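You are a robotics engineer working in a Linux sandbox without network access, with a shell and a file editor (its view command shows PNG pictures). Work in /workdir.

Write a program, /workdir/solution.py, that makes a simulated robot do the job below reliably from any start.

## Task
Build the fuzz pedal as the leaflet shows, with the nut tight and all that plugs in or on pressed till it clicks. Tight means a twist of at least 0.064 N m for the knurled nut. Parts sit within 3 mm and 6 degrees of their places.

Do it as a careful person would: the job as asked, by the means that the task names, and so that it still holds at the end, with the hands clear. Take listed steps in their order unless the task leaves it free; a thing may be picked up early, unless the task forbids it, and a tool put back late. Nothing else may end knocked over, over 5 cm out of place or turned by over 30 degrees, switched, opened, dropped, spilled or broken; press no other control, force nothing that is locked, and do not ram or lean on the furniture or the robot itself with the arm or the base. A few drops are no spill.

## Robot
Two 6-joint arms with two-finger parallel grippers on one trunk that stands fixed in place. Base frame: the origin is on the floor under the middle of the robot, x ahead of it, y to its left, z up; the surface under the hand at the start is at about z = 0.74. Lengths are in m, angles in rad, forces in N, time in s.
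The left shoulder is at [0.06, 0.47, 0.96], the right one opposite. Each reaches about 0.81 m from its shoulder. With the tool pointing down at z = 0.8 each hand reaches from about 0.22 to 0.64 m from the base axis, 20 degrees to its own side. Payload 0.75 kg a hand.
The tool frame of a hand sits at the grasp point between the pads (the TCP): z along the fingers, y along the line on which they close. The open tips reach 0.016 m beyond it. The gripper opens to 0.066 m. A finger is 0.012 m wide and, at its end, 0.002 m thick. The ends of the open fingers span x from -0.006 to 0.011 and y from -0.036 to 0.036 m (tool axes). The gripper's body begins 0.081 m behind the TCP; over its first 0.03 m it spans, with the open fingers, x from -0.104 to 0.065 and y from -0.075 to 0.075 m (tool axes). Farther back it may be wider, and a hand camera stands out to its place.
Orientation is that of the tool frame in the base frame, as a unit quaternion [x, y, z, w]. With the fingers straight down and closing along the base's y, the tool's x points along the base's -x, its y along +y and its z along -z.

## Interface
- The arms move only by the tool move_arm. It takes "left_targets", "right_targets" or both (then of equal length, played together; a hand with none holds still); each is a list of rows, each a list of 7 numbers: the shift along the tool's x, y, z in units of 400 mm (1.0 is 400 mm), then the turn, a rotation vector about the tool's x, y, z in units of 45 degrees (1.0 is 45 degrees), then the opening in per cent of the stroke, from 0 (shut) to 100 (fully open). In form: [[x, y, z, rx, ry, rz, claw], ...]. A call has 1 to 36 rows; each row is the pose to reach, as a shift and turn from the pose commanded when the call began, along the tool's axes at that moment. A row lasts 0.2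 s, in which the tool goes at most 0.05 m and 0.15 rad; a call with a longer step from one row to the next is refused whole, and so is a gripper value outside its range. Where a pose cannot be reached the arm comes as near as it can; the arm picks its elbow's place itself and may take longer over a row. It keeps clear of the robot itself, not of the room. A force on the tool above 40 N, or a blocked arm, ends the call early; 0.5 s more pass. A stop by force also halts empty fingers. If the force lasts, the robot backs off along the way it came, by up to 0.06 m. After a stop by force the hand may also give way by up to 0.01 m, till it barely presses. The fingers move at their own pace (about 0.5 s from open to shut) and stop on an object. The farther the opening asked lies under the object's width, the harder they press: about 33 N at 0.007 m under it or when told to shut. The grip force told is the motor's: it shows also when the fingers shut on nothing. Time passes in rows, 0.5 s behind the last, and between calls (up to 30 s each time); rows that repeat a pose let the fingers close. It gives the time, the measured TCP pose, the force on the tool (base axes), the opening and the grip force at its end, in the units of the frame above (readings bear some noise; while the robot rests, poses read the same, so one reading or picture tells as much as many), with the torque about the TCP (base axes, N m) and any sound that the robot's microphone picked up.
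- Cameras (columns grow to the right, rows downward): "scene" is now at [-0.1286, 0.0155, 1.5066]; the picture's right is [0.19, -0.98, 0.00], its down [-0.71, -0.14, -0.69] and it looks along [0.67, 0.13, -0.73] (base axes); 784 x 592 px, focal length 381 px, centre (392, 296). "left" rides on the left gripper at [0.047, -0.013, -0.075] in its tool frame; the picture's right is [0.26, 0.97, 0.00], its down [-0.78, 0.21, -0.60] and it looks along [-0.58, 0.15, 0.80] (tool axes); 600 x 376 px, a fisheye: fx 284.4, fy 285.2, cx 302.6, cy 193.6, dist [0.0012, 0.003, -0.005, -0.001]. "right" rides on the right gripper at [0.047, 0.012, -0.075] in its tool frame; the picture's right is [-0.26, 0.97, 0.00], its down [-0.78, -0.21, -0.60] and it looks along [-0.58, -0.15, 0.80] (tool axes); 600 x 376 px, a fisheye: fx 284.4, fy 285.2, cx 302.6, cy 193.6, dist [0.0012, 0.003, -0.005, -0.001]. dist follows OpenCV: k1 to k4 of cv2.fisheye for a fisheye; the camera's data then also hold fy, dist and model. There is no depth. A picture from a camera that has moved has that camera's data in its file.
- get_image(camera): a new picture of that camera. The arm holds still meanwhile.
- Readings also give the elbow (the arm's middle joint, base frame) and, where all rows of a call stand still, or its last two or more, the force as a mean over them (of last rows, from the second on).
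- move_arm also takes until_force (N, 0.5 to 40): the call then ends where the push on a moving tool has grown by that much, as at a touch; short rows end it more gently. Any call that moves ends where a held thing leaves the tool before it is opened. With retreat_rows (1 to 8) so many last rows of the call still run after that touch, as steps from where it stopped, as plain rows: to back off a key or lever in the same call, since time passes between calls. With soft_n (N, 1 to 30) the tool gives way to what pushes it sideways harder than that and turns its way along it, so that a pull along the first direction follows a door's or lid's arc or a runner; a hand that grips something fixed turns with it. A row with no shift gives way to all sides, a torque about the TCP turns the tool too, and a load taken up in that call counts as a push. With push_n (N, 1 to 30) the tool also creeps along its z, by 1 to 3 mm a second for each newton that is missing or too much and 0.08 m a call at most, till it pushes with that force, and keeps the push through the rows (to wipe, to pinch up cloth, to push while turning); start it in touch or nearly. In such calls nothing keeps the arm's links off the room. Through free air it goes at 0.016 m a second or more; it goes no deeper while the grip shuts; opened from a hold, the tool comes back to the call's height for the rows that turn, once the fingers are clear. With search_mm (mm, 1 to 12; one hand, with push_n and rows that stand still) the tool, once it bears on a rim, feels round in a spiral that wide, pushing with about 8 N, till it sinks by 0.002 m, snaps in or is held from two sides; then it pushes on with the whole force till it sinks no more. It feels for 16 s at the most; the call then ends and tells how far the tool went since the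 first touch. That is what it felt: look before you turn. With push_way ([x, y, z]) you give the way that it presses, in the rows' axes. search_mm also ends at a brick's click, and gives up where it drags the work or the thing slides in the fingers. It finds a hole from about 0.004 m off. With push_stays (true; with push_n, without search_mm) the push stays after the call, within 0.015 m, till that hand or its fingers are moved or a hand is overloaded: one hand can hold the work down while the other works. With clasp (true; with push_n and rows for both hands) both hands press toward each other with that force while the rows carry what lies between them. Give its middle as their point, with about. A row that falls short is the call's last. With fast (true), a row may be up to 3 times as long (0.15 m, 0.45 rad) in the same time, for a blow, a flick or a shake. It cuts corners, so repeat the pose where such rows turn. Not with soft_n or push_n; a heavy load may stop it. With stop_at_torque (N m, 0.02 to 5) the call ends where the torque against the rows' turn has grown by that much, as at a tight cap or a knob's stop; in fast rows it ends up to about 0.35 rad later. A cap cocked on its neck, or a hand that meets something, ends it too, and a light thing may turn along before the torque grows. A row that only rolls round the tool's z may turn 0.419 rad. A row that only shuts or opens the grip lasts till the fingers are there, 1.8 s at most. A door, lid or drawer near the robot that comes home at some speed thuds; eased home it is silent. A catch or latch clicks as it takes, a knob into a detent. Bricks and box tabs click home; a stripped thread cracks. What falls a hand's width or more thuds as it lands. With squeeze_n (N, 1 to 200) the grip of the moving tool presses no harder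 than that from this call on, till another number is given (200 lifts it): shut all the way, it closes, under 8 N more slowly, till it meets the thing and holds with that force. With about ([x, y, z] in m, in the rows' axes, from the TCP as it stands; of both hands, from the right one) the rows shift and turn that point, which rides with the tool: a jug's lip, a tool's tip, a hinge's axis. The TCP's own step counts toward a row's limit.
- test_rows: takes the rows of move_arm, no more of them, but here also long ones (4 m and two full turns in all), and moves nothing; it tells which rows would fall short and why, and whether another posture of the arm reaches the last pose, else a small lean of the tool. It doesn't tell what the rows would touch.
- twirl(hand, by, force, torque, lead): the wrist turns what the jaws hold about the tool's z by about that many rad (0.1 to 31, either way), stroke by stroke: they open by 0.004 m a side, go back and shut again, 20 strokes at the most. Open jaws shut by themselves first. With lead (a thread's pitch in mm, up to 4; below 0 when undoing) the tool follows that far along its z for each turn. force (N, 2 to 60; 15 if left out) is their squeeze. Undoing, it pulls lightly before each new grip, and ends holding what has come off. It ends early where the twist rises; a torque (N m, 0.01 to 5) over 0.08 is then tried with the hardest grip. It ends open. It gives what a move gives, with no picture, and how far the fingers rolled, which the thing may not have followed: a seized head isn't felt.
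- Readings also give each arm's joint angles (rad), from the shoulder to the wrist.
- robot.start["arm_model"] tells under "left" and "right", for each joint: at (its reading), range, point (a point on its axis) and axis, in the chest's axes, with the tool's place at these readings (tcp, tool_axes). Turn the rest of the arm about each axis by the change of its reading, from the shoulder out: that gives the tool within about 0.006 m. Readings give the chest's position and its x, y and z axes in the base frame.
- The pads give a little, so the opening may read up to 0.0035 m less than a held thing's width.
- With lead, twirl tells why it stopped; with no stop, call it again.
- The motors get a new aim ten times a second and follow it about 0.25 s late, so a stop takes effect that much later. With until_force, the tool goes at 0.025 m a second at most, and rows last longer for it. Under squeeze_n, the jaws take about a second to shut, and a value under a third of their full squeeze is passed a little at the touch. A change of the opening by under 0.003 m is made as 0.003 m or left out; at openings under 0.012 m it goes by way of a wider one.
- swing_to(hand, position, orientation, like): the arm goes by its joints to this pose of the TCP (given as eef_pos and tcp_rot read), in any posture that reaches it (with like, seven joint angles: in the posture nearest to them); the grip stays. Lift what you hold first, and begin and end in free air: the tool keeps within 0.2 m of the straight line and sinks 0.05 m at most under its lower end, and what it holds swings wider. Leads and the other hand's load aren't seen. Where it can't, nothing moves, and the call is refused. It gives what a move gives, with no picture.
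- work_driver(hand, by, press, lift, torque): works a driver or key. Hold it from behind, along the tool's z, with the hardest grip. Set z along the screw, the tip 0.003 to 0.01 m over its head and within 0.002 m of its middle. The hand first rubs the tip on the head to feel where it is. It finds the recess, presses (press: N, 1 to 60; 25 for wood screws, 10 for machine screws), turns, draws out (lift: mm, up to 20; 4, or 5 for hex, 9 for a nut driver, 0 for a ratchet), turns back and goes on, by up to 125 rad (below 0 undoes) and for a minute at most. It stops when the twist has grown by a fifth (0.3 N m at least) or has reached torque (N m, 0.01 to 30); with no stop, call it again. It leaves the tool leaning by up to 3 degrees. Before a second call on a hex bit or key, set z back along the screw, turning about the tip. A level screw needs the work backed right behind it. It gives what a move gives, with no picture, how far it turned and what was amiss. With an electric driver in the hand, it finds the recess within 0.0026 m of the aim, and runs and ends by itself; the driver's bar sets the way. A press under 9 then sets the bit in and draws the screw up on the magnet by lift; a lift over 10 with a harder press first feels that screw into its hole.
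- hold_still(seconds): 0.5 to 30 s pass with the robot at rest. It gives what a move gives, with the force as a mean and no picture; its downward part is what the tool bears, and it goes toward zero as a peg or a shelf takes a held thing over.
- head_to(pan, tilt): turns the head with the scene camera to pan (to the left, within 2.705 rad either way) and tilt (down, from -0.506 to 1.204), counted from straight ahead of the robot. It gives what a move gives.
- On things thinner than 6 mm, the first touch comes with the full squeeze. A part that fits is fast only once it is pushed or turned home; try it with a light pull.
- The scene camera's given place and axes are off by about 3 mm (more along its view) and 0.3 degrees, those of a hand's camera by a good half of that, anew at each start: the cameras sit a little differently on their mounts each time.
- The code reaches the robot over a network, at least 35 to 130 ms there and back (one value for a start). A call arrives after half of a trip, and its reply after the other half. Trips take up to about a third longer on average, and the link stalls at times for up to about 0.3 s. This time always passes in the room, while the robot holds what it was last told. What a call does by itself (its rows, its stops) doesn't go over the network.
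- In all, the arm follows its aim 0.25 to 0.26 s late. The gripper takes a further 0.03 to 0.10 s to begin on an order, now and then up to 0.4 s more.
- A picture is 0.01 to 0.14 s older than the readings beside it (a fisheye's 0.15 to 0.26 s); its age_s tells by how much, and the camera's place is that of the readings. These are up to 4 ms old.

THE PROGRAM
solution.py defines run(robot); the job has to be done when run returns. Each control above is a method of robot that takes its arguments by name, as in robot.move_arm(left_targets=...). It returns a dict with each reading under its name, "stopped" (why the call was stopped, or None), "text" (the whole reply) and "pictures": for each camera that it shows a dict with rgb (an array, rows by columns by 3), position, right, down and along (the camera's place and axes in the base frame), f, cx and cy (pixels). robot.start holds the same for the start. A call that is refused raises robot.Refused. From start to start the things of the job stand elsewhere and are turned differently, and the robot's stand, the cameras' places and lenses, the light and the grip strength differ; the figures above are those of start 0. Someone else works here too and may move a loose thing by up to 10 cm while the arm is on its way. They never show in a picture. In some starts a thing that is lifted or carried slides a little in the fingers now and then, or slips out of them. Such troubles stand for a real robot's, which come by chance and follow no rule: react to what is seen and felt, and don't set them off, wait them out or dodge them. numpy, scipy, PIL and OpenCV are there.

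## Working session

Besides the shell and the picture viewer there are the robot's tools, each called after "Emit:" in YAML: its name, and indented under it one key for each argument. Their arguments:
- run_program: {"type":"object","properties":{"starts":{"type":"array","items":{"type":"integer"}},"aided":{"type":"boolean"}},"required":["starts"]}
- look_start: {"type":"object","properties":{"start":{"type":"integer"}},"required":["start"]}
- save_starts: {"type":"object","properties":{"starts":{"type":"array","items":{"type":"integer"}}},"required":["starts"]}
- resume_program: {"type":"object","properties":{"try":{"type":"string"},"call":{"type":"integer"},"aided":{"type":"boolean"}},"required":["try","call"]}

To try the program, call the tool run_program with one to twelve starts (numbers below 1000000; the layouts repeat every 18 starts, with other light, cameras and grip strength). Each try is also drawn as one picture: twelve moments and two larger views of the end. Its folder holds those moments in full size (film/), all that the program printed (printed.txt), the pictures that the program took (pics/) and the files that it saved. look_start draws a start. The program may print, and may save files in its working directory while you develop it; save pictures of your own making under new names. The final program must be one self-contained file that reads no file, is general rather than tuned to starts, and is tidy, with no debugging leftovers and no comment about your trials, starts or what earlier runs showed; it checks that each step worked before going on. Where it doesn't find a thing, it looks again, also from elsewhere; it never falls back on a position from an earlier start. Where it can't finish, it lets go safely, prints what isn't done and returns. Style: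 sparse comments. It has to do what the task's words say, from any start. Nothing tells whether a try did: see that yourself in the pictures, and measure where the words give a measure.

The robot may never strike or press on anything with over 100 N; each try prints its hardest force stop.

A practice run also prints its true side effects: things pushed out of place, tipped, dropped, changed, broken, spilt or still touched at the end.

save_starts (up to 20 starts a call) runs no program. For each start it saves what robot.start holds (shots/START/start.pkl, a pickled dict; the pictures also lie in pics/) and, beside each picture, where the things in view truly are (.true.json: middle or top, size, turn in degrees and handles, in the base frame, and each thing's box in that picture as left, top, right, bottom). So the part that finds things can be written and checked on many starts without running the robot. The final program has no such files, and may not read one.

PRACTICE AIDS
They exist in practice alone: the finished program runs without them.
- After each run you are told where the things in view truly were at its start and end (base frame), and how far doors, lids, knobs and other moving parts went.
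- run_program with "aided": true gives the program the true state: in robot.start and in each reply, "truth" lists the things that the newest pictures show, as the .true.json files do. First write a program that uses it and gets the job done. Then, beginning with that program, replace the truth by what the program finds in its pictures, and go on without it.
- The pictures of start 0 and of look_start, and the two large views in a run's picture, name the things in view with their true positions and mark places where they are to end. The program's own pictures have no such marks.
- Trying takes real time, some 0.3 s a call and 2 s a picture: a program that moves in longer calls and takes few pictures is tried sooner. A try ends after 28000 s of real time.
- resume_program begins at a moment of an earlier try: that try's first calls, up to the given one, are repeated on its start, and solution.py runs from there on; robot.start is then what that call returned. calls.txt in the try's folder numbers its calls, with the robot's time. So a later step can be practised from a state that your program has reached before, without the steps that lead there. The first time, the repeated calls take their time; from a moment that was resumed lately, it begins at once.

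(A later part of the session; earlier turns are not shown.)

```bash
cd /workdir && awk '/===== cap/{f=1} /===== blue knob/{f=0} f' runs/075_start178/log.txt | grep -vE "unmoved|load on pedal|slid\?|^gap|pointer" | cut -c1-150 | head -90; cat src/h_plan.py
```

```text
===== cap
BAFFLED cap True
      orient cap [-0.    0.17]
  note 161 search cap score 0.59 d [ 0.86 -0.14  0.66] [0. 0. 0.]
     up [ 0.01  0.01 -1.  ] False
      stray 0.43 0.72 [ 277.52 -155.26  746.9 ] [-0.56 -0.11  0.82]
      stray 0.39 0.68 [ 276.21 -155.03  748.89] [ 0.33 -0.49  0.81]
      stray 0.65 0.72 [ 276.44 -154.72  748.87] [ 0.12 -0.11  0.99]
      stray 0.41 0.74 [ 276.28 -155.42  747.75] [ 0.34 -0.54  0.77]
      stray 0.64 0.7 [ 276.39 -154.48  749.13] [-0.07  0.15  0.99]
      stray 0.45 0.74 [ 276.65 -155.28  747.66] [ 0.66 -0.34  0.66]
      stray 0.58 0.69 [ 276.22 -154.42  748.88] [0.12 0.04 0.99]
      stray 0.61 0.76 [ 276.42 -154.93  745.54] [ 0.12  0.05 -0.99]
      orient cap [-0.    0.02]
  note 162 search cap score 0.58 d [0.36 0.23 3.44] [0. 0. 0.]
     up [ 0.12  0.11 -0.99] True
   neighbour base 0.64
BAFFLED cap False
DRAG [ 17.5  -30.31   0.  ] [ 19.01 -29.46  -0.82] [ 1.7  3.1 -2.8]
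      orient cap [-0.    0.13]
  note 163 search cap score 0.58 d [-0.46 -0.07 -2.78] [0. 0. 0.]
     up [-0.  0. -1.] False
      stray 0.65 0.8 [ 277.   -154.73  745.97] [ 0.07 -0.34 -0.94]
      stray 0.65 0.74 [ 276.27 -154.55  748.7 ] [0.03 0.13 0.99]
      stray 0.47 0.67 [ 276.6  -154.89  747.96] [0.52 0.11 0.85]
      stray 0.4 0.68 [ 275.77 -154.15  751.72] [ 0.4  -0.7  -0.59]
      stray 0.49 0.77 [ 276.68 -154.72  747.29] [-0.5   0.23  0.84]
      stray 0.42 0.73 [ 275.98 -154.2   750.11] [-0.71 -0.31 -0.63]
      stray 0.59 0.69 [ 275.77 -154.65  747.72] [ 0.01 -0.    1.  ]
      stray 0.7 0.78 [ 276.43 -155.19  746.63] [ 0.08  0.09 -0.99]
      orient cap [ 0.02 -0.  ]
  note 164 search cap score 0.63 d [-0.   -0.47 -2.24] [0. 0. 0.]
     up [ 0.08  0.09 -0.99] True
   neighbour base 0.64
BAFFLED cap True
      orient cap [-0.    0.14]
  note 165 search cap score 0.59 d [-0.02  0.26 -0.49] [0. 0. 0.]
     up [-0.    0.01 -1.  ] False
      stray 0.57 0.79 [ 276.49 -154.89  747.58] [-0.26 -0.23  0.94]
      stray 0.59 0.78 [ 276.28 -154.88  746.97] [-0.55 -0.06 -0.83]
      stray 0.52 0.81 [ 276.87 -154.25  747.58] [-0.74  0.01  0.67]
      stray 0.67 0.77 [ 276.42 -154.64  748.56] [-0.12  0.05  0.99]
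      stray 0.42 0.72 [ 276.03 -154.44  751.2 ] [-0.77 -0.09 -0.63]
      stray 0.48 0.75 [ 276.76 -154.89  747.17] [ 0.48 -0.12  0.87]
      stray 0.56 0.77 [ 276.11 -154.46  748.06] [0.08 0.03 1.  ]
      stray 0.62 0.72 [ 275.75 -154.78  745.37] [ 0.06  0.06 -1.  ]
      orient cap [-0.   -0.01]
  note 166 search cap score 0.60 d [-0.02  0.55  1.93] [0. 0. 0.]
     up [-0.12  0.05  0.99] True
   neighbour base 0.66
BAFFLED cap False
DRAG [ 17.5  -30.31   0.  ] [ 18.95 -29.64  -0.53] [ 2.   2.3 -2.1]
      orient cap [-0.    0.12]
  note 167 search cap score 0.62 d [ 0.06 -0.26 -2.43] [0. 0. 0.]
     up [ 0.01  0.01 -1.  ] False
      stray 0.59 0.84 [ 276.08 -154.84  747.26] [ 0.34  0.63 -0.69]
      stray 0.7 0.84 [ 276.95 -154.71  746.04] [-0.21  0.09 -0.97]
      stray 0.67 0.76 [ 276.38 -154.52  748.67] [-0.18 -0.02  0.98]
      stray 0.46 0.8 [ 276.85 -154.66  747.06] [-0.25 -0.63  0.74]
      stray 0.51 0.78 [ 275.56 -154.96  746.51] [ 0.14 -0.59 -0.79]
      stray 0.66 0.81 [ 276.28 -154.69  748.21] [-0.14  0.    0.99]
      stray 0.6 0.75 [ 275.79 -154.66  747.77] [ 0.01 -0.02  1.  ]
      stray 0.63 0.79 [ 275.73 -154.58  745.44] [ 0.07  0.02 -1.  ]
      orient cap [-0.03 -0.  ]
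  note 168 search cap score 0.63 d [ 0.53 -0.07 -2.52] [0. 0. 0.]
     up [-0.21 -0.09  0.97] True
   neighbour base 0.62
BAFFLED cap True
      orient cap [-0.    0.16]
  note 169 search cap score 0.59 d [-1.1  -0.08  0.09] [0. 0. 0.]
     up [-0.  0. -1.] False
      stray 0.51 0.75 [ 276.51 -154.29  747.76] [ 0.41 -0.57  0.71]
      stray 0.58 0.77 [ 276.13 -154.92  747.09] [-0.04 -0.38  0.92]
      stray 0.71 0.76 [ 276.87 -154.81  746.27] [ 0.11  0.28 -0.96]
      stray 0.59 0.75 [ 276.33 -154.76  748.11] [ 0.24 -0.16  0.96]
      stray 0.62 0.76 [ 275.6  -154.7   747.96] [0.03 0.01 1.  ]
      stray 0.54 0.8 [ 275.84 -155.31  745.66] [ 0.01 -0.87 -0.48]
      stray 0.58 0.78 [ 275.75 -154.73  747.71] [ 0.08 -0.    1.  ]
      stray 0.65 0.75 [ 275.43 -154.72  745.24] [ 0.06  0.01 -1.  ]
      orient cap [-0.04 -0.  ]
  note 170 search cap score 0.64 d [-0.08 -0.1   0.23] [0. 0. 0.]
     up [ 0.11 -0.28  0.96] True
   neighbour base 0.65
BAFFLED cap False
DRAG [ 17.5  -30.31   0.  ] [ 18.42 -28.29  -1.  ] [ 2.   3.  -2.1]
      orient cap [-0.    0.15]
  note 171 search cap score 0.57 d [-0.22 -0.18 -0.14] [0. 0. 0.]
     up [ 0.01  0.01 -1.  ] False
      stray 0.57 0.74 [ 276.24 -154.64  747.22] [ 0.32  0.49 -0.81]
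      stray 0.35 0.67 [ 275.74 -154.95  749.63] [0.37 0.63 0.68]


# ---------------------------------------------------------------- planning

CORE = np.array([[0.3, -0.2], [0.3, 0.2], [0.58, 0.2], [0.58, -0.2]])
LET_GO, SKEWS = 4 * MM, (0, 15 * DEG, 32 * DEG)


def floor(points):
    """The height of the table, or of the robot's own deck."""
    return np.where(points[..., 0] < 0.19, 0.85, TABLE)


class Bench:
    """What stands on the table, and the room that it leaves."""

    def __init__(self):
        self.bodies, self.missing, self.reserved = {}, {}, []
        self.fence, self.far, self.daring = ConvexHull(CORE), 0.6, 0.0

    def adopt(self, body, views):
        """Notes a part that these views show, and its stand if it lies on one."""
        name, scene = body.name, [other for other in self.others() if not other.name.startswith(body.name)]
        orient(best_views(views, body.centre, scene, 5, views), body, scene)
        if name in STANDS and len(body.model.prisms) > len(KIT[name].model.prisms):
            self.bodies[f"{name} stand"], body.model = Body(f"{name} stand", STANDS[name], body.T), KIT[name].model
        self.bodies[name] = body
        self.missing.pop(name, None)

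    def lose(self, body):
        """A body is to be looked for; till it is found, it is still avoided where it was."""
        self.missing[body.name] = body.centre

    @contextmanager
    def supposing(self, bodies):
        real, self.bodies = self.bodies, bodies
        try:
            yield
        finally:
            self.bodies = real

    def mark_out(self):
        """The parts show how far the free table top reaches."""
        points = np.vstack([body.points[:, :2] for body in self.bodies.values()] + [self.fence.points])
        self.fence, self.far = ConvexHull(points), max(self.far, points[:, 0].max() + 8 * MM)

    def outside(self, points):
        return beyond(self.fence.equations, points)

    def ground(self, points):
        """The height to stay above: table, strange things at the sides, leaflets at the back."""
        sides = np.clip(2 * (self.outside(points) - 0.03 - self.daring), 0, 0.09) * (np.abs(points[..., 1]) > 0.2)
        return floor(points) + np.maximum(sides, 2.8 * (points[..., 0] - self.far - self.daring))

    def others(self, name=None):
        return [body for body in self.bodies.values() if body.name != name]

    def room(self, points, name, limit):
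        """Each point's distance from all bodies but one, if under limit."""
        room = np.full(len(points), limit)
        for body in self.others(name):
            local = apply(inv(body.T), points)
            near = np.nonzero(((local > body.model.low - limit) & (local < body.model.high + limit)).all(1))[0]
            if len(near):
                room[near] = np.minimum(room[near], body.model.distance(local[near]))
        return room

    def free_space(self, points, name):
        """How far places on the table are from the nearest body but one, or from its known extent."""
        return np.min([0.01 - self.outside(points)] + [body.gap_to(points) for body in self.others(name) + self.reserved], 0)

    def gap_round(self, body):
        return self.free_space(apply(body.T, body.model.lattice), body.name).min()

    def clearance(self, T, gap, name, ground=True):
        """The room round a hand, in units of the least that will do."""
        local = hull(gap)
        points = apply(T, local)
        room = self.room(points, name, 0.012)
        if ground:
            room = np.minimum(room, points[:, 2] - self.ground(points))
        return (room / (0.4 * MM + 0.035 * (FINGERTIP[2] - local[:, 2]))).min()

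    def lift_needed(self, points, name, cruise=0.0):
        needed = (np.maximum(self.ground(points), TABLE + cruise) - points[:, 2]).max()
        for body in self.others(name):
            near = body.gap_to(points) < 0.018
            if near.any():
                needed = max(needed, body.points[:, 2].max() - points[near, 2].min())
        return max(needed + 0.015, 0.0)

    def travel(self, arm, T):
        """Up, across over everything on the way, and straight down to T; a load is carried low."""
        points, name = hull(max(arm.opening, arm.gap))[::3], arm.load and arm.load.name
        cruise = 0.05 if self.missing or not arm.load else 0.0
        if arm.load:
            points = np.vstack([points, arm.load.points, apply(arm.load.T, arm.load.model.lattice)])

        def lifted(T):
            return raised(T, self.lift_needed(apply(T, points), name, cruise))

        start, end = lifted(arm.tool), lifted(T)
        if not arm.aim_known:
            arm.line(start, learn=0)
            arm.anchor()
        poses = arm.route(start, end)
        lifts = ndimage.maximum_filter1d([self.lift_needed(apply(P, points), name, cruise) for P in poses], 5)
        poses = [raised(P, lift) for P, lift in zip(poses, ndimage.uniform_filter1d(lifts, 3))]
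        legs = [arm.straight(arm.tool, poses[0]), arm.joints(poses), arm.straight(poses[-1], T)]
        legs = [np.clip(leg, JOINT_LOW + arm.offsets - 0.08, JOINT_HIGH + arm.offsets + 0.04) for leg in legs]
        arm.follow([q for leg, stride in zip(legs, (0.025, 0.035, 0.025)) for q in arm.paced(leg, stride)])
```

```bash
cd /workdir && cat src/i_moves.py
```

```text
class Move:
    """A way for an arm to take a body to a goal; grasp is the tool's pose in the body's frame."""

    def __init__(self, arm, body, grasp, hold, spare, goal):
        self.arm, self.body, self.grasp, self.spare, self.goal = arm, body, grasp, spare, goal
        self.width, self.play, self.fits = hold.width, hold.play, False
        self.held, self.regarded, self.alarms, self.returns = inv(grasp), False, 0, 0


def pad_middle(turn, depth):
    """The middle of the level line across the pads that lies depth over their lowest corner, in the tool's frame."""
    corners = FINGERS[1].prisms[0].points[[0, 1, 5, 4]] * [1, 0, 1]
    heights = corners @ turn[2] - (corners @ turn[2]).min() - depth
    return np.mean([a + (b - a) * h / (h - k) for a, b, h, k in
                    zip(corners, np.roll(corners, 1, 0), heights, np.roll(heights, 1)) if h * k < 0], 0)


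def grasps(body, holds, steepest, skew=0.0):
    """Tool poses that pinch a body with a nearly level closing line, each with its hold and merit; skew takes it by the corners."""
    R, found = body.T[:3, :3], []
    for hold in holds:
        if hold.axis is not None:
            closings = [s * rot_z(turn) @ R[:, hold.axis] for s in (-1, 1) for turn in {skew, -skew}]
            hold = copy.copy(hold)
            hold.width *= cos(skew) + sin(skew)
        elif abs(R[2, 2]) > 0.9:
            closings = [rot_z(a * DEG)[:, 0] for a in range(0, 360, 15)]
        else:
            closings = [s * unit(np.cross(UP, R[:, 2])) for s in (-1, 1)]
        for y, tilt, depth in itertools.product(closings, np.arange(-49, 50, 7) * DEG, hold.depths):
            if abs(y[2]) < 0.6 and abs(tilt) <= steepest and hold.width < STROKE - 5 * MM:
                z = unit(np.cross(y, UP) * sin(tilt) + np.cross(y, np.cross(y, UP)) * cos(tilt))
                turn = np.array([np.cross(y, z), y, z]).T
                if hold.axis is None and abs(R[2, 2]) > 0.9:
                    middle = pad_middle(turn, depth)
                else:
                    middle = FINGERTIP - UP * (depth - 5 * MM * abs(sin(tilt))) / cos(tilt)
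                merit = hold.merit + 80 * (depth - hold.depths[0]) - 6 * max(abs(y[2]) - 0.3, 0)
                found.append((pose(apply(body.T, hold.centre) - turn @ middle, turn), hold, merit))
    return found


def ease(arm, tools, margin=0.0):
    """How well an arm manages these tool poses; minus infinity where it does not."""
    higher = tools + pose([0, 0, 0.05]) - np.eye(4)
    leeway = np.minimum(arm.leeway(tools), arm.leeway(higher))
    wrists = (tools[:, :3, :3] @ WRIST_HULL.T + tools[:, :3, 3:]).transpose(0, 2, 1)
    clear = (wrists[..., 2] > floor(wrists) + 3 * MM).all(1)
    return np.where((leeway > margin) & clear, np.minimum(leeway / 0.3, 1) - 2 * (1 + tools[:, 2, 2]), -np.inf)


class Planner:
    """Chooses arms, grasps and places to set things down."""

    def __init__(self, bench, arms):
        self.bench, self.arms, self.builder, self.parts = bench, arms, None, dict(KIT)

    def taking(self, body, tool, hold):
        """The spare opening with which the hand can go down round a body, and its merit."""
        if body.distance(apply(tool, hull(hold.width + 1.2 * MM)[:2 * len(FINGER_HULL)])).min() < 0:
            return 0, -np.inf
        for spare, merit in ((12 * MM, 0), (8 * MM, -0.3), (5 * MM, -0.8)):
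            spare = min(spare, STROKE - hold.width)
            clearance = min(self.bench.clearance(tool, hold.width + s, body.name) for s in (0, spare))
            if clearance >= 1:
                return spare, merit + min(clearance, 3) / 4
        return 0, -np.inf

    def transfer(self, body, goal_sets, steepest=pi, facing=None, skew=0.0, sink=0.0):
        """The best move of a body to each set of goal poses in turn, where there is one.

        facing is a point on whose side the camera should be at the goal; sink is the room needed under the fingers there.
        """
        options = grasps(body, self.parts[body.name].holds, steepest, skew)
        if not options:
            return
        tools, taking = np.array([tool for tool, _, _ in options]), cache(lambda i: self.taking(body, *options[i][:2]))
        starts = np.array([ease(arm, tools) + [merit for _, _, merit in options] for arm in self.arms])
        if not any(taking(i)[0] for i in np.argsort(-starts.max(0)) if starts[:, i].max() > -np.inf):
            return
        for goals in goal_sets:
            pairs = []
            for arm, start in zip(self.arms, starts):
                usable = np.nonzero(start > -np.inf)[0]
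                for goal in goals if len(usable) else ():
                    ends = goal @ inv(body.T) @ tools[usable]
                    merits = start[usable] + ease(arm, ends, 0.02 if facing is None else 0.07)
                    if facing is not None:
                        merits += 0.4 * np.clip(ends[:, :2, 0] @ (facing - goal[:3, 3])[:2] / 0.02, -1, 1)
                    pairs += [(merits[k], arm, usable[k], goal, ends[k]) for k in np.nonzero(merits > -np.inf)[0]]
            best, tried = (-np.inf, None), 0
            for merit, arm, i, goal, end in sorted(pairs, key=lambda pair: -pair[0]):
                if merit + 1.5 < best[0] or tried > (40 if best[1] else 250):
                    break
                hold, (spare, bonus) = options[i][1], taking(i)
                if not spare:
                    starts[:, i] = -np.inf
                    continue
                tried += 1
                clearance = self.bench.clearance(raised(end, -sink), hold.width + LET_GO, body.name)
                merit += bonus + min(clearance, 3) / 4
                if clearance >= 1 and merit > best[0]:
                    best = merit, Move(arm, body, inv(body.T) @ tools[i], hold, spare, goal)
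            if best[1]:
                yield best[1]

    def fitting(self, body):
        """The move that takes a body straight to its place on the pedal, if there is one."""
        part, pedal = self.parts[body.name], self.bench.bodies["base"]
        if body.T[2, 2] < 0.8 or body.name not in STANDS and (body.T[2, 2] < 0.95 or body.perched):
            return None
        place = raised(pedal.T @ part.place, part.drop)
        count = part.turns or 12
        goals = [place @ pose(R=rot_z(2 * pi * k / count)) for k in range(count)]
        steepest, sink = (50 * DEG, 0) if body.name in STANDS else (15 * DEG, 2 * MM)
        for move in self.transfer(body, [goals], steepest, pedal.centre, sink=sink):
            move.fits = True
            return move

    def spots(self, body):
        """Free places on the table, first those that the builder reaches easily."""
        places = grid(np.arange(0.22, 0.6, 0.015), np.arange(-0.36, 0.36, 0.015), [TABLE])
        gaps = self.bench.free_space(places, body.name) - min(body.model.radius, 0.035 if body.model.large else 0.02)
        reach = np.linalg.norm((places - self.builder.shoulder)[:, :2], axis=1)
        merits = np.minimum(gaps, 0.03) / 0.015 - np.clip((np.abs(reach - 0.45) - 0.08) / 0.04, 0, 2)
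        merits -= np.linalg.norm(places - body.centre, axis=1) / 0.15
        chosen = []
        for i in np.argsort(-merits):
            if gaps[i] > 0.004 and all(np.linalg.norm(places[i] - p) > 0.025 for p in chosen):
                chosen.append(places[i])
        return chosen

    def setting_down(self, body, attitudes=None, good=lambda moved: True, skew=0.0):
        """Moves that set a body down on a free spot, in its present attitude or one of these, so that it is good."""
        sets = ([body.at(resting(body.model, rot_z(yaw) @ R, spot))
                 for yaw in np.arange(12) * pi / 6 for R in attitudes or [body.T[:3, :3]]] for spot in self.spots(body))
        yield from self.transfer(body, ([moved.T for moved in each if self.bench.gap_round(moved) > 0.008 and good(moved)]
                                        for each in sets), skew=skew)

    def staging(self, body):
        """A move that sets a body down where, and how, it is easier to take on."""
        def handier(arms, skew=0.0):
            for steepest in [30 * DEG] if upright else tipped - np.array([48, 41, 34]) * DEG:
                if self.can_take(body, arms, steepest):
                    break
                yield from self.setting_down(body, good=lambda moved: self.can_take(moved, arms, steepest), skew=skew)

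        tipped = angle_between(body.T[:3, 2], UP)
        upright, hinge = tipped < 0.3, unit(np.cross(body.T[:3, 2], UP))
        shorts = [0] if upright else [0, 40] if body.model.large else [0, 8, 16]
        raising = [rot(hinge * (tipped - short * DEG)) @ body.T[:3, :3] for short in shorts]
        if tipped > 2.3:
            raising = [turn(s * pi / 2) for turn in (rot_x, rot_y) for s in (1, -1)]
        ready = (move for move in itertools.islice(self.setting_down(body, raising), 30) if self.fitting(settled(body.at(move.goal))))
        return next(itertools.chain(ready, handier([self.builder]), () if upright else self.setting_down(body, raising),
                                    *(handier(self.arms, skew) for skew in SKEWS)), None)

    def aside(self, body):
        """A move that just takes a body out of the way."""
        return self.boldly(lambda: next((move for skew in SKEWS for move in self.setting_down(body, skew=skew)), None))

    def boldly(self, plan):
        """The plan that goes least far into the unknown round the parts."""
        for self.bench.daring in (0, 0.012, 0.025, 0.04, 0.06):
            move = plan()
            if move:
                return move

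    def unstacking(self, name):
        """A move that takes a part other than this one off what it is perched on."""
        return next(filter(None, (self.aside(body) for body in self.bench.others(name) if body.perched and body.name != "base")), None)

    def clearing(self, body):
        """A move that takes a close neighbour of a body away."""
        gaps = {other: other.gap_to(body.points).min() for other in self.bench.others(body.name)
                if other.name in KIT and other.name not in ("base", *STANDS)}
        return next(filter(None, (self.aside(other) for other in sorted(gaps, key=gaps.get) if gaps[other] < 0.03)), None)

    def passing(self, body, goals):
        """How closely a body passes the others when it is carried to each of these poses."""
        shifts = goals[:, None, :3, 3] - body.T[:3, 3]
        turns = wrap(heading(goals[:, :3, 0].T) - heading(body.T[:, 0]))
        corners = grid(*np.linspace(body.model.low, body.model.high, 3).T[:2], [0]) @ body.T[:3, :3].T
        swept = [body.T[:3, 3] + shifts * share + corners @ Rotation.from_euler("z", -turns[:, None] * share).as_matrix()
                 for share in (0.2, 0.4, 0.6, 0.8)]
        return np.min([other.gap_to(np.hstack(swept)).min(1) for other in self.bench.others(body.name)], 0)

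    def workplace(self):
        """Chooses the builder; gives whether the base will then be in a place that serves, and the next move, if any."""
        bodies, pedal, move = self.bench.bodies, self.bench.bodies["base"], self.unstacking("base")
        if move:
            return False, move
        thin = [bodies[name] for name in STANDS if name in bodies]
        loose = [body for body in bodies.values() if body.name in KIT and not body.model.large and body not in thin]
        fixed = {name: body for name, body in bodies.items() if body not in loose}
        poses = np.array([pedal.T] + [pose([x, y, TABLE], rot_z(yaw * DEG)) for x in np.arange(0.25, 0.52, 0.015)
                                      for y in np.arange(-0.24, 0.24, 0.015) for yaw in range(0, 360, 15)])

        def placed(points):
            return (poses[:, :3, :3] @ points.T + poses[:, :3, 3:]).transpose(0, 2, 1)

        outlines = placed(pedal.model.lattice[pedal.model.lattice[:, 2] == 0])
        with self.bench.supposing(fixed):
            gaps = self.bench.free_space(outlines, "base").min(1)
        in_way = np.zeros((len(loose), len(poses)), bool)
        for k, body in enumerate(loose):
            gap = body.gap_to(outlines).min(1)
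            in_way[k], gaps = gap < 0.008, np.where(gap < 0.008, gaps, np.minimum(gaps, gap))
        work = placed(np.array([part.place[:3, 3] for part in KIT.values()]))
        reaches = np.array([np.linalg.norm((work - arm.shoulder)[..., :2], axis=2).max(1) for arm in self.arms])
        merits = np.minimum(gaps, 0.03) / 0.015 - np.maximum(reaches - 0.54, 0) / 0.03 - np.maximum(reaches[::-1] - 0.6, 0) / 0.04
        merits -= 1.5 * in_way.sum(0) + np.maximum(0.285 - work[..., 0].min(1), 0) / 0.005
        merits -= np.clip(1 - self.passing(pedal, poses) / 0.02, 0, 1.2)
        merits[:, 0] += -np.inf if pedal.perched else 1.5
        merits[(reaches > 0.585) | (gaps < 0.006)] = -np.inf
        tried = []
        for k, i in zip(*np.unravel_index(np.argsort(-merits, axis=None), merits.shape)):
            if merits[k, i] == -np.inf or len(tried) > 60:
                break
            if any(k == j and np.abs(work[m] - work[i]).max() < 0.025 for j, m in tried):
                continue
            tried.append((k, i))
            self.builder, there = self.arms[k], {"base": pedal.at(poses[i])}
            cleared = fixed | {body.name: body for body, out in zip(loose, in_way[:, i]) if not out}
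            with self.bench.supposing(cleared | there):
                if not all(self.boldly(lambda: self.fitting(body)) for body in thin):
                    continue
            with self.bench.supposing(cleared):
                move = self.boldly(lambda: next(self.transfer(pedal, [[poses[i]]]), None)) if i else None
            if in_way[:, i].any() and (move or not i):
                self.bench.reserved = [there["base"]]
                move, self.bench.reserved = self.aside(loose[in_way[:, i].argmax()]), []
            if move or not (i or in_way[:, i].any()):
                return not in_way[:, i].any(), move
        return False, None

    def way_out(self, body):
        """The short shift that takes a body farthest into the open."""
        def openness(way):
            shifted = apply(body.T, body.model.lattice) + way
            reach = min(np.linalg.norm((body.centre + way - arm.shoulder)[:2]) for arm in self.arms)
            return self.bench.free_space(shifted, body.name).min() - 0.5 * max(reach - 0.5, 0.28 - body.centre[0] - way[0], 0)

        return max((rot_z(a * DEG)[:, 0] * 0.035 for a in range(0, 360, 20)), key=lambda way: openness(way) + openness(way / 2))

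    def viewpoint(self, place, earlier, active, height):
        """An arm and a tool pose that show a place from another side than the earlier views did."""
        best = -np.inf, None, None
        seen = [unit(view.T[:3, 3] - place) for view in earlier]
        for arm in self.arms:
            outward = unit((place - arm.shoulder) * [1, 1, 0])
            turns = [rot(np.cross(outward, UP) * lean * DEG) @ rot_z(yaw * DEG) @ DOWN
                     for lean in (-15, 0, 20, 40) for yaw in range(0, 360, 30)]
            tools = np.array([pose(place - R @ [0.015, 0, height], R) for R in turns])
            for merit, T in zip(ease(arm, tools), tools):
                side = unit(apply(T, arm.mount[:3, 3]) - place)
                merit += 2 * min([angle_between(side, other) for other in seen] + [0.6]) + 0.7 * (arm is active)
                if merit > best[0]:
                    T = raised(T, self.bench.lift_needed(apply(T, hull(STROKE)), None))
                    merit -= 20 * (T[2, 3] - place[2] - height)
                    best = max(best, (merit if arm.leeway(T) > 0 else -np.inf, arm, T), key=SCORE)
        return best[1:]

    def fingertip(self, spot):
        """The arm and the hand's turn with which shut fingertips best press on a spot."""
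        tools = np.array([pose(spot - R @ FINGERTIP, R) for R in (rot_z(a * DEG) @ DOWN for a in range(0, 360, 15))])
        rooms = np.array([min(self.bench.clearance(raised(T, 1.5 * MM), 0, None), 3) for T in tools])
        merits = np.array([ease(arm, tools) + rooms + (arm is self.builder) for arm in self.arms])
        k, i = np.unravel_index(merits.argmax(), merits.shape)
        if merits[k, i] == -np.inf:
            raise Trouble("no fingertip gets there")
        return self.arms[k], tools[i, :3, :3]

    def assemble(self, names):
        """Makes these parts pieces of the pedal."""
        pedal = self.parts["base"] = copy.copy(KIT["base"])
        prisms = list(pedal.model.prisms)
        for name in names:
            prisms += [prism.moved(KIT[name].place) for prism in KIT[name].model.prisms]
            if KIT[name].model.large:
                pedal.key, pedal.area = KIT[name].key, KIT[name].area
        pedal.model = self.bench.bodies["base"].model = Model(prisms)

    def can_take(self, body, arms, steepest):
        """Whether one of these arms can take a body easily, with its hand within an angle of the body's axis."""
        options = [o for o in grasps(body, self.parts[body.name].holds, pi) if angle_between(-o[0][:3, 2], body.T[:3, 2]) < steepest]
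        eases = np.max([ease(arm, np.array([tool for tool, _, _ in options])) for arm in arms], 0) if options else []
        return any(e > -0.3 and self.taking(body, tool, hold)[1] > 0.3 for e, (tool, hold, _) in zip(eases, options))


def settled(body):
    """A body that was let go nearly upright, once it has fallen onto its foot."""
    if body.T[2, 2] < 0.9:
        return body
    return body.at(resting(body.model, uprighting(body.T[:3, 2]) @ body.T[:3, :3], apply(body.T, body.model.centres[0])))
```

```bash
cd /workdir && awk '/===== cap/{f=1} /===== blue knob/{f=0} f' runs/075_start178/log.txt | grep -vE "unmoved|load on pedal|slid\?|^gap|pointer|stray " | cut -c1-150 | tail -50; cat dev/notes.py; cat src/g_find.py | sed -n 215,416p
```

```text
     up [ 0.11 -0.28  0.96] True
   neighbour base 0.65
BAFFLED cap False
DRAG [ 17.5  -30.31   0.  ] [ 18.42 -28.29  -1.  ] [ 2.   3.  -2.1]
      orient cap [-0.    0.15]
  note 171 search cap score 0.57 d [-0.22 -0.18 -0.14] [0. 0. 0.]
     up [ 0.01  0.01 -1.  ] False
      orient cap [ 0.01 -0.  ]
  note 172 search cap score 0.66 d [-0.3  -0.39  0.68] [0. 0. 0.]
     up [ 0.09  0.12 -0.99] True
   neighbour base 0.63
BAFFLED cap True
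      orient cap [-0.    0.12]
  note 173 search cap score 0.62 d [-0.66  0.33 -0.86] [0. 0. 0.]
     up [-0.  0. -1.] False
      orient cap [-0.   -0.01]
  note 174 search cap score 0.63 d [ 0.04  0.08 -0.75] [0. 0. 0.]
     up [ 0.01 -0.01  1.  ] False
   neighbour base 0.64
BAFFLED cap False
DRAG [ 26.81 -22.5    0.  ] [ 22.49 -20.12  -2.31] [-3.6  0.   3.6]
      orient cap [-0.    0.11]
  note 175 search cap score 0.65 d [ 0.58 -0.72 -0.06] [0. 0. 0.]
     up [-0.  0. -1.] False
      orient cap [-0.   -0.03]
  note 176 search cap score 0.70 d [ 0.6  -0.68  0.01] [0. 0. 0.]
     up [-0. -0.  1.] False
   neighbour base 0.07
  note 177 search base score 0.64 d [ 8.57 -3.3   0.68] [0. 0. 0.]
     up [-0.01  0.01  1.  ] False
  note 178 search base score 0.66 d [ 8.64 -3.19  0.66] [0. 0. 0.]
     up [-0.01  0.01  1.  ] False
  note 179 locate cap score 0.69 d [-0.12 -0.11  0.04] [0. 0. 0.]
straddle [ 0.2  -1.26 -0.02]
take right cap miss [-0.01 -1.34 -0.01] tilt 7
  note 180 inspect True cap score 0.55 d [-0.8   0.   -0.05] [ 0.02  0.04 -0.07]
  note 181 inspect True cap score 0.39 d [ 0.06 -0.   -0.01] [0.07 0.1  0.  ]
  note 182 sight base score 0.44 d [-0.68 -0.   -0.35] [-0.53 -0.24 -0.28]
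  note 183 inspect True cap score 0.44 d [ 0.05  0.03 -0.  ] [0.   0.08 0.01]
  note 184 sight base score 0.44 d [ 0.52 -0.05  0.3 ] [-0.19 -0.    0.06]
ABOVE [-0.17  0.7   8.59]
ENTER 2.5 [-0.14 -0.31  2.28] [0.4 0.4 1.6]
ENTER -1.0 [-0.12  0.49  1.09] [-2.7 -4.3  4.9]
PRESS 8 [-0.02  0.29  0.79] [ 0.7  2.4 11.9]
let go 0.0316 0.0
  note 185 sight base score 0.56 d [ 0.65  0.65 -0.22] [ 0.45 -0.51  0.08]
PUSH cap 8 [0.61 0.3  0.46] [ 1.   1.1 12.7]
   [935 move_arm] heard: snap
PUSH cap 14 [ 0.78 -0.33 -0.44] [ 0.1  0.  16.7]
== checkpoint 937 cap t=1858.6 real=2211
exec(open('/workdir/dev/L2.py').read()); exec(open('/workdir/dev/harness.py').read())
def panel(run,k,s=3,w=450,plain=False):
    tag,view,bodies,scene,score=load(f'/workdir/runs/{run}/note{k}.pkl')
    O=[Outline(view,b,scene+bodies) for b in bodies]
    for o in O:
        if len(o.uv): o.match(1.5)
    if s==0: s=float(np.clip(w*.42*np.linalg.norm(bodies[0].centre-view.T[:3,3])/285/max(bodies[0].model.radius,.022),.9,4))
    return text(draw(view,[] if plain else O,s,(view.project(bodies[0].centre),w,w)),f'{k} {tag} {bodies[0].name} {score:.2f}')
if __name__=='__main__':
    run=glob.glob(f'/workdir/runs/{sys.argv[1]}*')[0].split('/')[-1]
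    ks=sys.argv[2:]
    w=400 if len(ks)>6 else 520
    sheet([panel(run,int(k.rstrip('p')),0,w,k.endswith('p')) for k in ks],4 if len(ks)>6 else min(3,len(ks)))
        depth, _, _, expected = view.colours_at(scene, grid(np.arange(0, view.size[0], 2), np.arange(0, view.size[1], 2)))
        agree = np.array([agreement(look, colour) for colour in range(len(COLOURS))])
        about = [cv2.dilate(np.uint8(expected == colour).reshape(clear.shape), np.ones((3, 3))) for colour in range(len(COLOURS))]
        self.view, self.depth, self.clear = view, np.where(clear, depth.reshape(clear.shape), 0), clear
        self.agree, self.gain = agree, (agree - np.where(about, agree, -1).max(0)) * clear

    def at(self, points):
        """The rows and columns of points, and their ranges (infinite where hidden)."""
        column, row = np.moveaxis(np.clip(self.view.project(points) / 2 + 0.5, 0, self.view.size / 2 - 1).astype(int), -1, 0)
        ranges = np.linalg.norm(points - self.view.T[:3, 3], axis=-1)
        return row, column, np.where((ranges < self.depth[row, column] + 2 * MM) & (points[..., 2] > TABLE - 2 * MM), ranges, np.inf)

    def tally(self, model, centres, turns):
        """For each pose of a model: the gain over the part of the picture that it covers, and the mean agreement there."""
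        ways, points, colours = model.aspects
        k = (np.einsum("pij,pi->pj", turns, self.view.T[:3, 3] - centres) @ ways.T).argmax(1)
        row, column, ranges = self.at((points[k] - model.centre) @ turns.transpose(0, 2, 1) + centres[:, None])
        size, where = (colours[k] >= 0) / ranges ** 2, (colours[k], row, column)
        return (self.gain[where] * size).sum(1), (self.agree[where] * size).sum(1) / (size.sum(1) + 100)


def find_stray(views, name, part, place, scene, hints):
    """The best pose of a part near a place, at any height and tilt, as (score, body); hints are tried as well."""
    model, key, rng = part.model, COLOURS.index(part.key), np.random.default_rng(0)
    clues, steps = [Surplus(view, scene) for view in views], np.arange(-0.07, 0.071, 0.004)
    space = grid(place[0] + steps, place[1] + steps, TABLE + np.arange(0.004, 0.066, 0.004))
    votes = 0
    for clue in clues:
        row, column, _ = clue.at(space)
        votes += np.sqrt(cv2.GaussianBlur(np.float32(ramp(clue.gain[key], 0.3, 1)), (0, 0), 250 * model.radius))[row, column]
    odds = (votes + 1e-3) ** 8
    centres = space[rng.choice(len(space), 2500, p=odds / odds.sum())]
    turns = Rotation.random(len(centres), rng).as_matrix()
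    turns[:1200] = [rot_z(rng.uniform(0, 2 * pi)) @ part.rests[k % len(part.rests)] for k in range(1200)]

    def merit(centres, turns):
        return sum(clue.tally(model, centres, turns)[0] for clue in clues)

    merits = merit(centres, turns)
    for count, spread in zip((500, 250, 120, 60, 60, 40, 40, 40, 40, 40), np.geomspace(0.25, 0.04, 10)):
        best = np.argsort(-merits)[:count]
        centres, turns, merits = centres[best], turns[best], merits[best]
        for _ in range(max(2, 400 // count)):
            tried = (centres + rng.normal(0, 0.6 * spread * model.radius, (count, 3)),
                     Rotation.from_rotvec(rng.normal(0, spread, (count, 3))).as_matrix() @ turns)
            gains = merit(*tried)
            better = gains > merits
            centres[better], turns[better], merits[better] = tried[0][better], tried[1][better], gains[better]
    results, guesses = [], []
    for i in np.argsort(-merits):
        body = Body(name, model, pose(centres[i] - turns[i] @ model.centre, turns[i]))
        if len(guesses) < 6 and merits[i] > max(0.7 * merits.max(), 0) and not any(same_pose(body, other) for other in guesses):
            guesses.append(body)
    for body in guesses + [Body(name, model, hint.T) for hint in hints if hint and np.linalg.norm(hint.centre - place) < 0.08]:
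        support = fit_lying(views, body, scene, (6, 4, 2.5, 1.5), 4, 10)
        body.perched = any(other.gap_to(body.points).min() < 2 * MM for other in scene)
        if not body.perched:
            axis = np.abs(body.T[2, :3]).argmax()
            flat = uprighting(body.T[:3, axis] * body.T[2, axis]) @ body.T[:3, :3]
            body.T = resting(model, flat, apply(body.T, model.centres[0]))
            support = fit_lying(views, body, scene, (4, 2.5, 1.5))
        alike = np.mean([clue.tally(model, body.centre[None], body.T[None, :3, :3])[1] for clue in clues])
        alike += 0.3 * body.perched  # What it lies on shades and tints it.
        results.append((support - 0.07 - np.clip(support - alike, 0, 0.1 if model.large else 1) / 2, body))
        print("      stray", round(support, 2), round(alike, 2), body.centre * 1e3, body.T[2, :3])  #D
    return max(results, key=SCORE, default=(0.0, None))


def rolled(body, degrees):
    """The pose of a body after a turn about the x axis through the middle of its main piece."""
    return body.T @ pose(body.model.centres[0], rot_x(degrees * DEG)) @ pose(-body.model.centres[0])


def same_pose(a, b):
    return a.distance(b.points).max() < min(0.15 * a.model.radius, 3 * MM) and angle_between(a.T[:3, 2], b.T[:3, 2]) < 0.3


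def find_lost(views, name, part, place, scene, hints, on_stand):
    """The best pose of a part as (score, body): on the table wherever the last views show it, or anyhow near a place."""
    ways = [(part, scene)]
    if on_stand:
        ways.append((ON_STAND[name], [other for other in scene if other.name != f"{name} stand"]))
    score, body = max((find_parts(views[-6:], {name: kind}, others).get(name, (0, None)) for kind, others in ways), key=SCORE)
    near = best_views(views, place, [], 3, views)
    if score < 0.62 and len(near) > 1:
        if part.model.large:
            hints = hints + [recognise(near[:2], near, name, part, place, 0.06, [], lift)[1] for lift in (0.008, 0.018, 0.028)]
        rival, stray = find_stray(near, name, part, place, scene, [body, *hints])
        if rival > score:
            score, body = rival, body if body and same_pose(body, stray) else stray
    if body:
        body.T = max((rolled(body, turn) for turn in ALIKE.get(name.split()[-1], [0])), key=lambda T: T[2, 2])
        orient(near, body, scene, UNDERSIDES)
    return score, body


class Spot(Outline):
    """A point seen at a pixel, in the guise of an outline."""

    def __init__(self, view, body, uv):
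        self.view, self.body, self.points, self.uv, self.normal = view, body, np.zeros((2, 3)), np.array([uv, uv]), np.eye(2)
        self.miss, self.trust, self.quality = np.zeros(2), np.full(2, 0.3), np.ones(2)


class Calibration(Fit):
    """A fit in which each view is tied to its arm, whose joints read wrong by unknown offsets."""

    def __init__(self, views, scene=()):
        super().__init__(scene)
        self.views, self.arms = views, list(dict.fromkeys(view.arm for view in views))
        self.nodes = views + self.arms

    def normal_equations(self, scale):
        H, g = super().normal_equations(scale)
        root = 1 / np.repeat([0.6 * MM, 0.003], 3)
        for view in self.views:
            k = np.r_[self.columns(view), self.columns(view.arm)]
            J = np.c_[np.eye(6), -view.arm.jacobian(view.read + view.arm.offsets, view.arm.mount)] * root[:, None]
            H[np.ix_(k, k)] += J.T @ J
            g[k] -= J.T @ (root * offset(view.T, view.arm.camera(view.read)))
        for arm in self.arms:
            k = self.columns(arm)
            H[k, k] += np.eye(6) / 0.03 ** 2
            g[k] -= arm.offsets / 0.03 ** 2
        return H, g


def calibrate_roughly(views):
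    """Finds the joint offsets that make the views agree on where the coloured patches are."""
    keys = {"red": 340, "yellow": 340, "blue": 340, "purple": 380, "green": 380, "gold": 150, "teal": 900}
    seen = {key: [(view, uv) for view in views for uv, _, area, whole in blobs(view, key) if whole and 0.5 < area / size < 1.6]
            for key, size in keys.items()}
    for radius, scale in ((0.045, 12), (0.025, 6), (0.012, 3), (0.008, 2)):
        fit = Calibration(views)
        for sightings in seen.values():
            places = [view.on_level(uv, TABLE + 8 * MM) for view, uv in sightings]
            for group in clusters(places, radius):
                if len(group) > 1:
                    mark = Body("mark", None, pose(np.mean([places[i] for i in group], 0)))
                    fit.free(mark, [50, 50, 1.5], 1)
                    fit.outlines += [Spot(sightings[i][0], mark, sightings[i][1]) for i in group]
        for factor in (2, 1.4, 1, 1):
            fit.step(factor * scale)


def calibrate_finely(views, bodies):
    fit = Calibration(views, bodies)
    for body in bodies:
        fit.free(body, [50, 50, 0.3], [0.3, 0.3, 10])
        fit.see([view for view in views if np.linalg.norm(body.centre - view.T[:3, 3]) < 0.34], [body])
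    return fit.solve((3, 2, 1.5))


def find_kit(views):
    """Finds the parts, calibrates the arms on the plainest, then looks anew for the rest."""
    calibrate_roughly(views)
    kit = KIT | ON_STAND
    plain = {name: part for name, part in kit.items() if part.key not in ("white", "black", "gold")}
    found = {name: result for name, result in find_parts(views, plain, []).items() if result[0] > 0.5}
    calibrate_finely(views, [body for _, body in found.values()])
    rest = {name: part for name, part in kit.items() if name not in found}
    found |= find_parts(views, rest, [body for _, body in found.values()])
    calibrate_finely(views, [body for score, body in found.values() if score > 0.4])
    return found


def balance_colours(views):
    """Sets each camera's gains so that the table comes out mid grey."""
    table = grid(np.linspace(0.3, 0.6, 15), np.linspace(-0.2, 0.2, 15), [TABLE])
    pixels = []
    for view in views:
        uv = view.project(table)
        u, v = uv[view.inside(uv)].astype(int).T
        pixels.append(view.raw[v, u][view.clear[v, u]] + 1.0)
    pixels = np.vstack(pixels)
    level = pixels.mean(1, keepdims=True)
    return PALETTE["table"][0] / (np.median(level) * np.median(pixels / level, 0))


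def fit_mount(views):
    """The camera's pose on the hand, from where it sees the fingers in all these views."""
    eye, pair = copy.copy(views[0]), fingers(views[0].gap)
    eye.T, eye.riders = eye.arm.mount, []
    eye.raw = np.sort([view.raw for view in views], axis=0)[len(views) // 2:-2].mean(0)
    fit = Fit().free(eye, 2.5, 0.2)
    steps = np.arange(-8, 8.1, 0.8) * MM
    shifts = grid(steps, steps, steps)
    contrast = 0
    for finger in pair:
        outline = Outline(eye, finger, pair, spacing=6)
        uv = eye.project(apply(finger.T, outline.points) - shifts[:, None])
        contrast += (eye.sample(uv + 3 * outline.normal) - eye.sample(uv - 3 * outline.normal)).mean((1, 2))
    eye.shift(np.r_[shifts[contrast.argmax()], 0, 0, 0])
    for reach in (4, 3, 2, 1.5):
        fit.outlines = [Outline(eye, finger, pair, spacing=1.5) for finger in pair]
        for outline in fit.outlines:
            outline.inner[:] = BLACK
            outline.trust *= np.where(outline.points[:, 2] > -0.015, 1, 0.1)
            outline.match(reach)
        for scale in (1.0, 0.7):
            fit.step(scale * reach)
    return eye.T
```

```bash
cd /workdir && python3 dev/notes.py 075_start178 161p 162p 164p 166p 174p 175p 176p 179p && cat dev/L2.py | head -40; ls -t /workdir/*.png /tmp/*.png pics/*.png 2>/dev/null | head -3; grep -n "def orient" -A28 src/g_find.py
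```

```text
import pickle,json,sys,time,os,glob
for f in sorted(glob.glob('/workdir/src/*.py')): exec(compile(open(f).read(),f,'exec'))
np.set_printoptions(precision=2,suppress=True,linewidth=200)
def draw(view,outs=(),s=3,box_=None,gamma=.8):
    im=cv2.resize((255*(np.clip(view.raw*view.balance,0,255)[:,:,::-1]/255)**gamma).astype('u1'),None,fx=s,fy=s,interpolation=cv2.INTER_CUBIC)
    for o in outs:
        if o.view is not view: continue
        for i,uv in enumerate(o.uv):
            good=o.quality[i]*np.exp(-(o.miss[i]/.9)**2)>.4 if hasattr(o,'miss') else 1
            cv2.circle(im,tuple(((uv+.5)*s*16-8).astype(int)),12,(255,255,0) if good else (255,0,255),-1,cv2.LINE_AA,4)
    if box_ is not None:
        (cx,cy),w,h=box_; M=np.float32([[1,0,w/2-cx*s],[0,1,h/2-cy*s]]); im=cv2.warpAffine(im,M,(w,h))
    return im
def text(im,t,y=14): cv2.putText(im,t,(2,y),0,.45,(0,0,0),3); cv2.putText(im,t,(2,y),0,.45,(255,255,255)); return im
def sheet(ims,n,name='m'):
    ims=list(ims)
    while len(ims)%n: ims.append(ims[0]*0)
    cv2.imwrite(f'/workdir/pics/{name}.png',np.vstack([np.hstack(ims[i:i+n]) for i in range(0,len(ims),n)]))
def toolT(r,h): return pose(r[h+'_eef_pos'],Rotation.from_quat(r[h+'_tcp_rot']).as_matrix())
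def short(n): return n.replace('pedal ','').replace('circuit ','').replace(' socket','').replace('potentiometer','pot').replace('foot ','').replace('switch washer','washer').replace('knurled ','').replace('switch topper','cap')
def truths(things):
    out={}
    for t in things:
        n=short(t['name']); k='transistor 1' if n=='transistor' else n
        if k not in KIT: continue
        R=rot_z(t['yaw']*DEG+(pi if n=='white jack' else 0))@rot_y(t['tilt']*DEG)
        T=pose(np.array(t['centre'])-R@KIT[k].model.centre,R)
        if t['tilt']==0: T[2,3]=t['foot_top_z'][0]
        out[(n,tuple(t['centre']))]=(k,T)
    return list(out.values())
NOM={'left':pose([0.04705, -0.01248, -0.07482],rot([-0.54407, -0.41858, 1.26354])),'right':pose([0.04716, 0.01247, -0.07579],rot([-0.4485, -0.58223, 1.75981]))}
def loadsurvey(run):
    P=[x for x in pickle.load(open(f'/workdir/runs/{run}/survey.pkl','rb')) if x[0]!='scene']
    A={h:Linkage(h,NOM[h]) for h in HANDS}; V=[]; things=[]
    for c,p,r in P:
        k=sum(v.arm is A[c] for v in V)
        V.append(A[c].view(p,A[c].joints(View(p).T@inv(NOM[c])),.066*({10:.55,11:.22}.get(k,1)))); things+=r.get('truth',[])
    return A,V,truths(things)
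RUNS=['008_start3','008_start6','008_start8']+[f'009_start{n}' for n in range(101,107)]
pics/m.png
pics/end069.png
pics/m2.png
119:def orient(views, body, scene, marks=MARKS):
120-    """Turns a body that stands till its mark, if it has one, lies where the views show it; gives by what margin."""
121-    mark, scores = marks.get(body.name.split()[-1]), []
122-    if not mark or max((body.T @ P)[2, 2] for P in mark.poses) < 0.9 and not body.model.large:
123-        return 0.0
124-    for P in mark.poses:
125-        values, world = [[-1e-9]], apply(body.T @ P, mark.points)
126-        for view in views:
127-            uv = view.project(world)
128-            depth, which = view.colours_at([body.at(body.T @ P)] + scene, uv)[:2]
129-            slack = np.where(which == 0, mark.depth, 1.5 * MM)
130-            shown = view.inside(uv) & (depth > np.linalg.norm(world - view.T[:3, 3], axis=1) - slack)
131-            if shown.any():
132-                values.append(mark.measure(cv2.remap(view.look, np.float32(uv[None, shown]), None, cv2.INTER_LINEAR)[0]))
133-        scores.append(np.concatenate(values).mean())
134-    if len(scores) < 5: print("      orient", body.name, np.array(scores))  #D
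135-    body.T = body.T @ mark.poses[np.argmax(scores)]
136-    return max(scores) - np.median(scores)
137-
138-
139-def pointer_angle(view, knob):
140-    """By how much the pale line on a knob's top is turned from where its pose has it."""
141-    along, across = np.arange(2, 6.3, 0.25), np.arange(-2, 2.1, 0.2)
142-
143-    def paleness(angle):
144-        points = grid(across, along, [16]) @ rot_z(angle).T * MM
145-        look = cv2.remap(view.look, np.float32(view.project(apply(knob.T, points))[None]), None, cv2.INTER_LINEAR)[0]
146-        vivid = np.hypot(look[:, 0], look[:, 1]).reshape(len(along), -1)
147-        return ramp(-vivid / np.percentile(vivid, 75), -0.8, -0.3) + 1e-9
```

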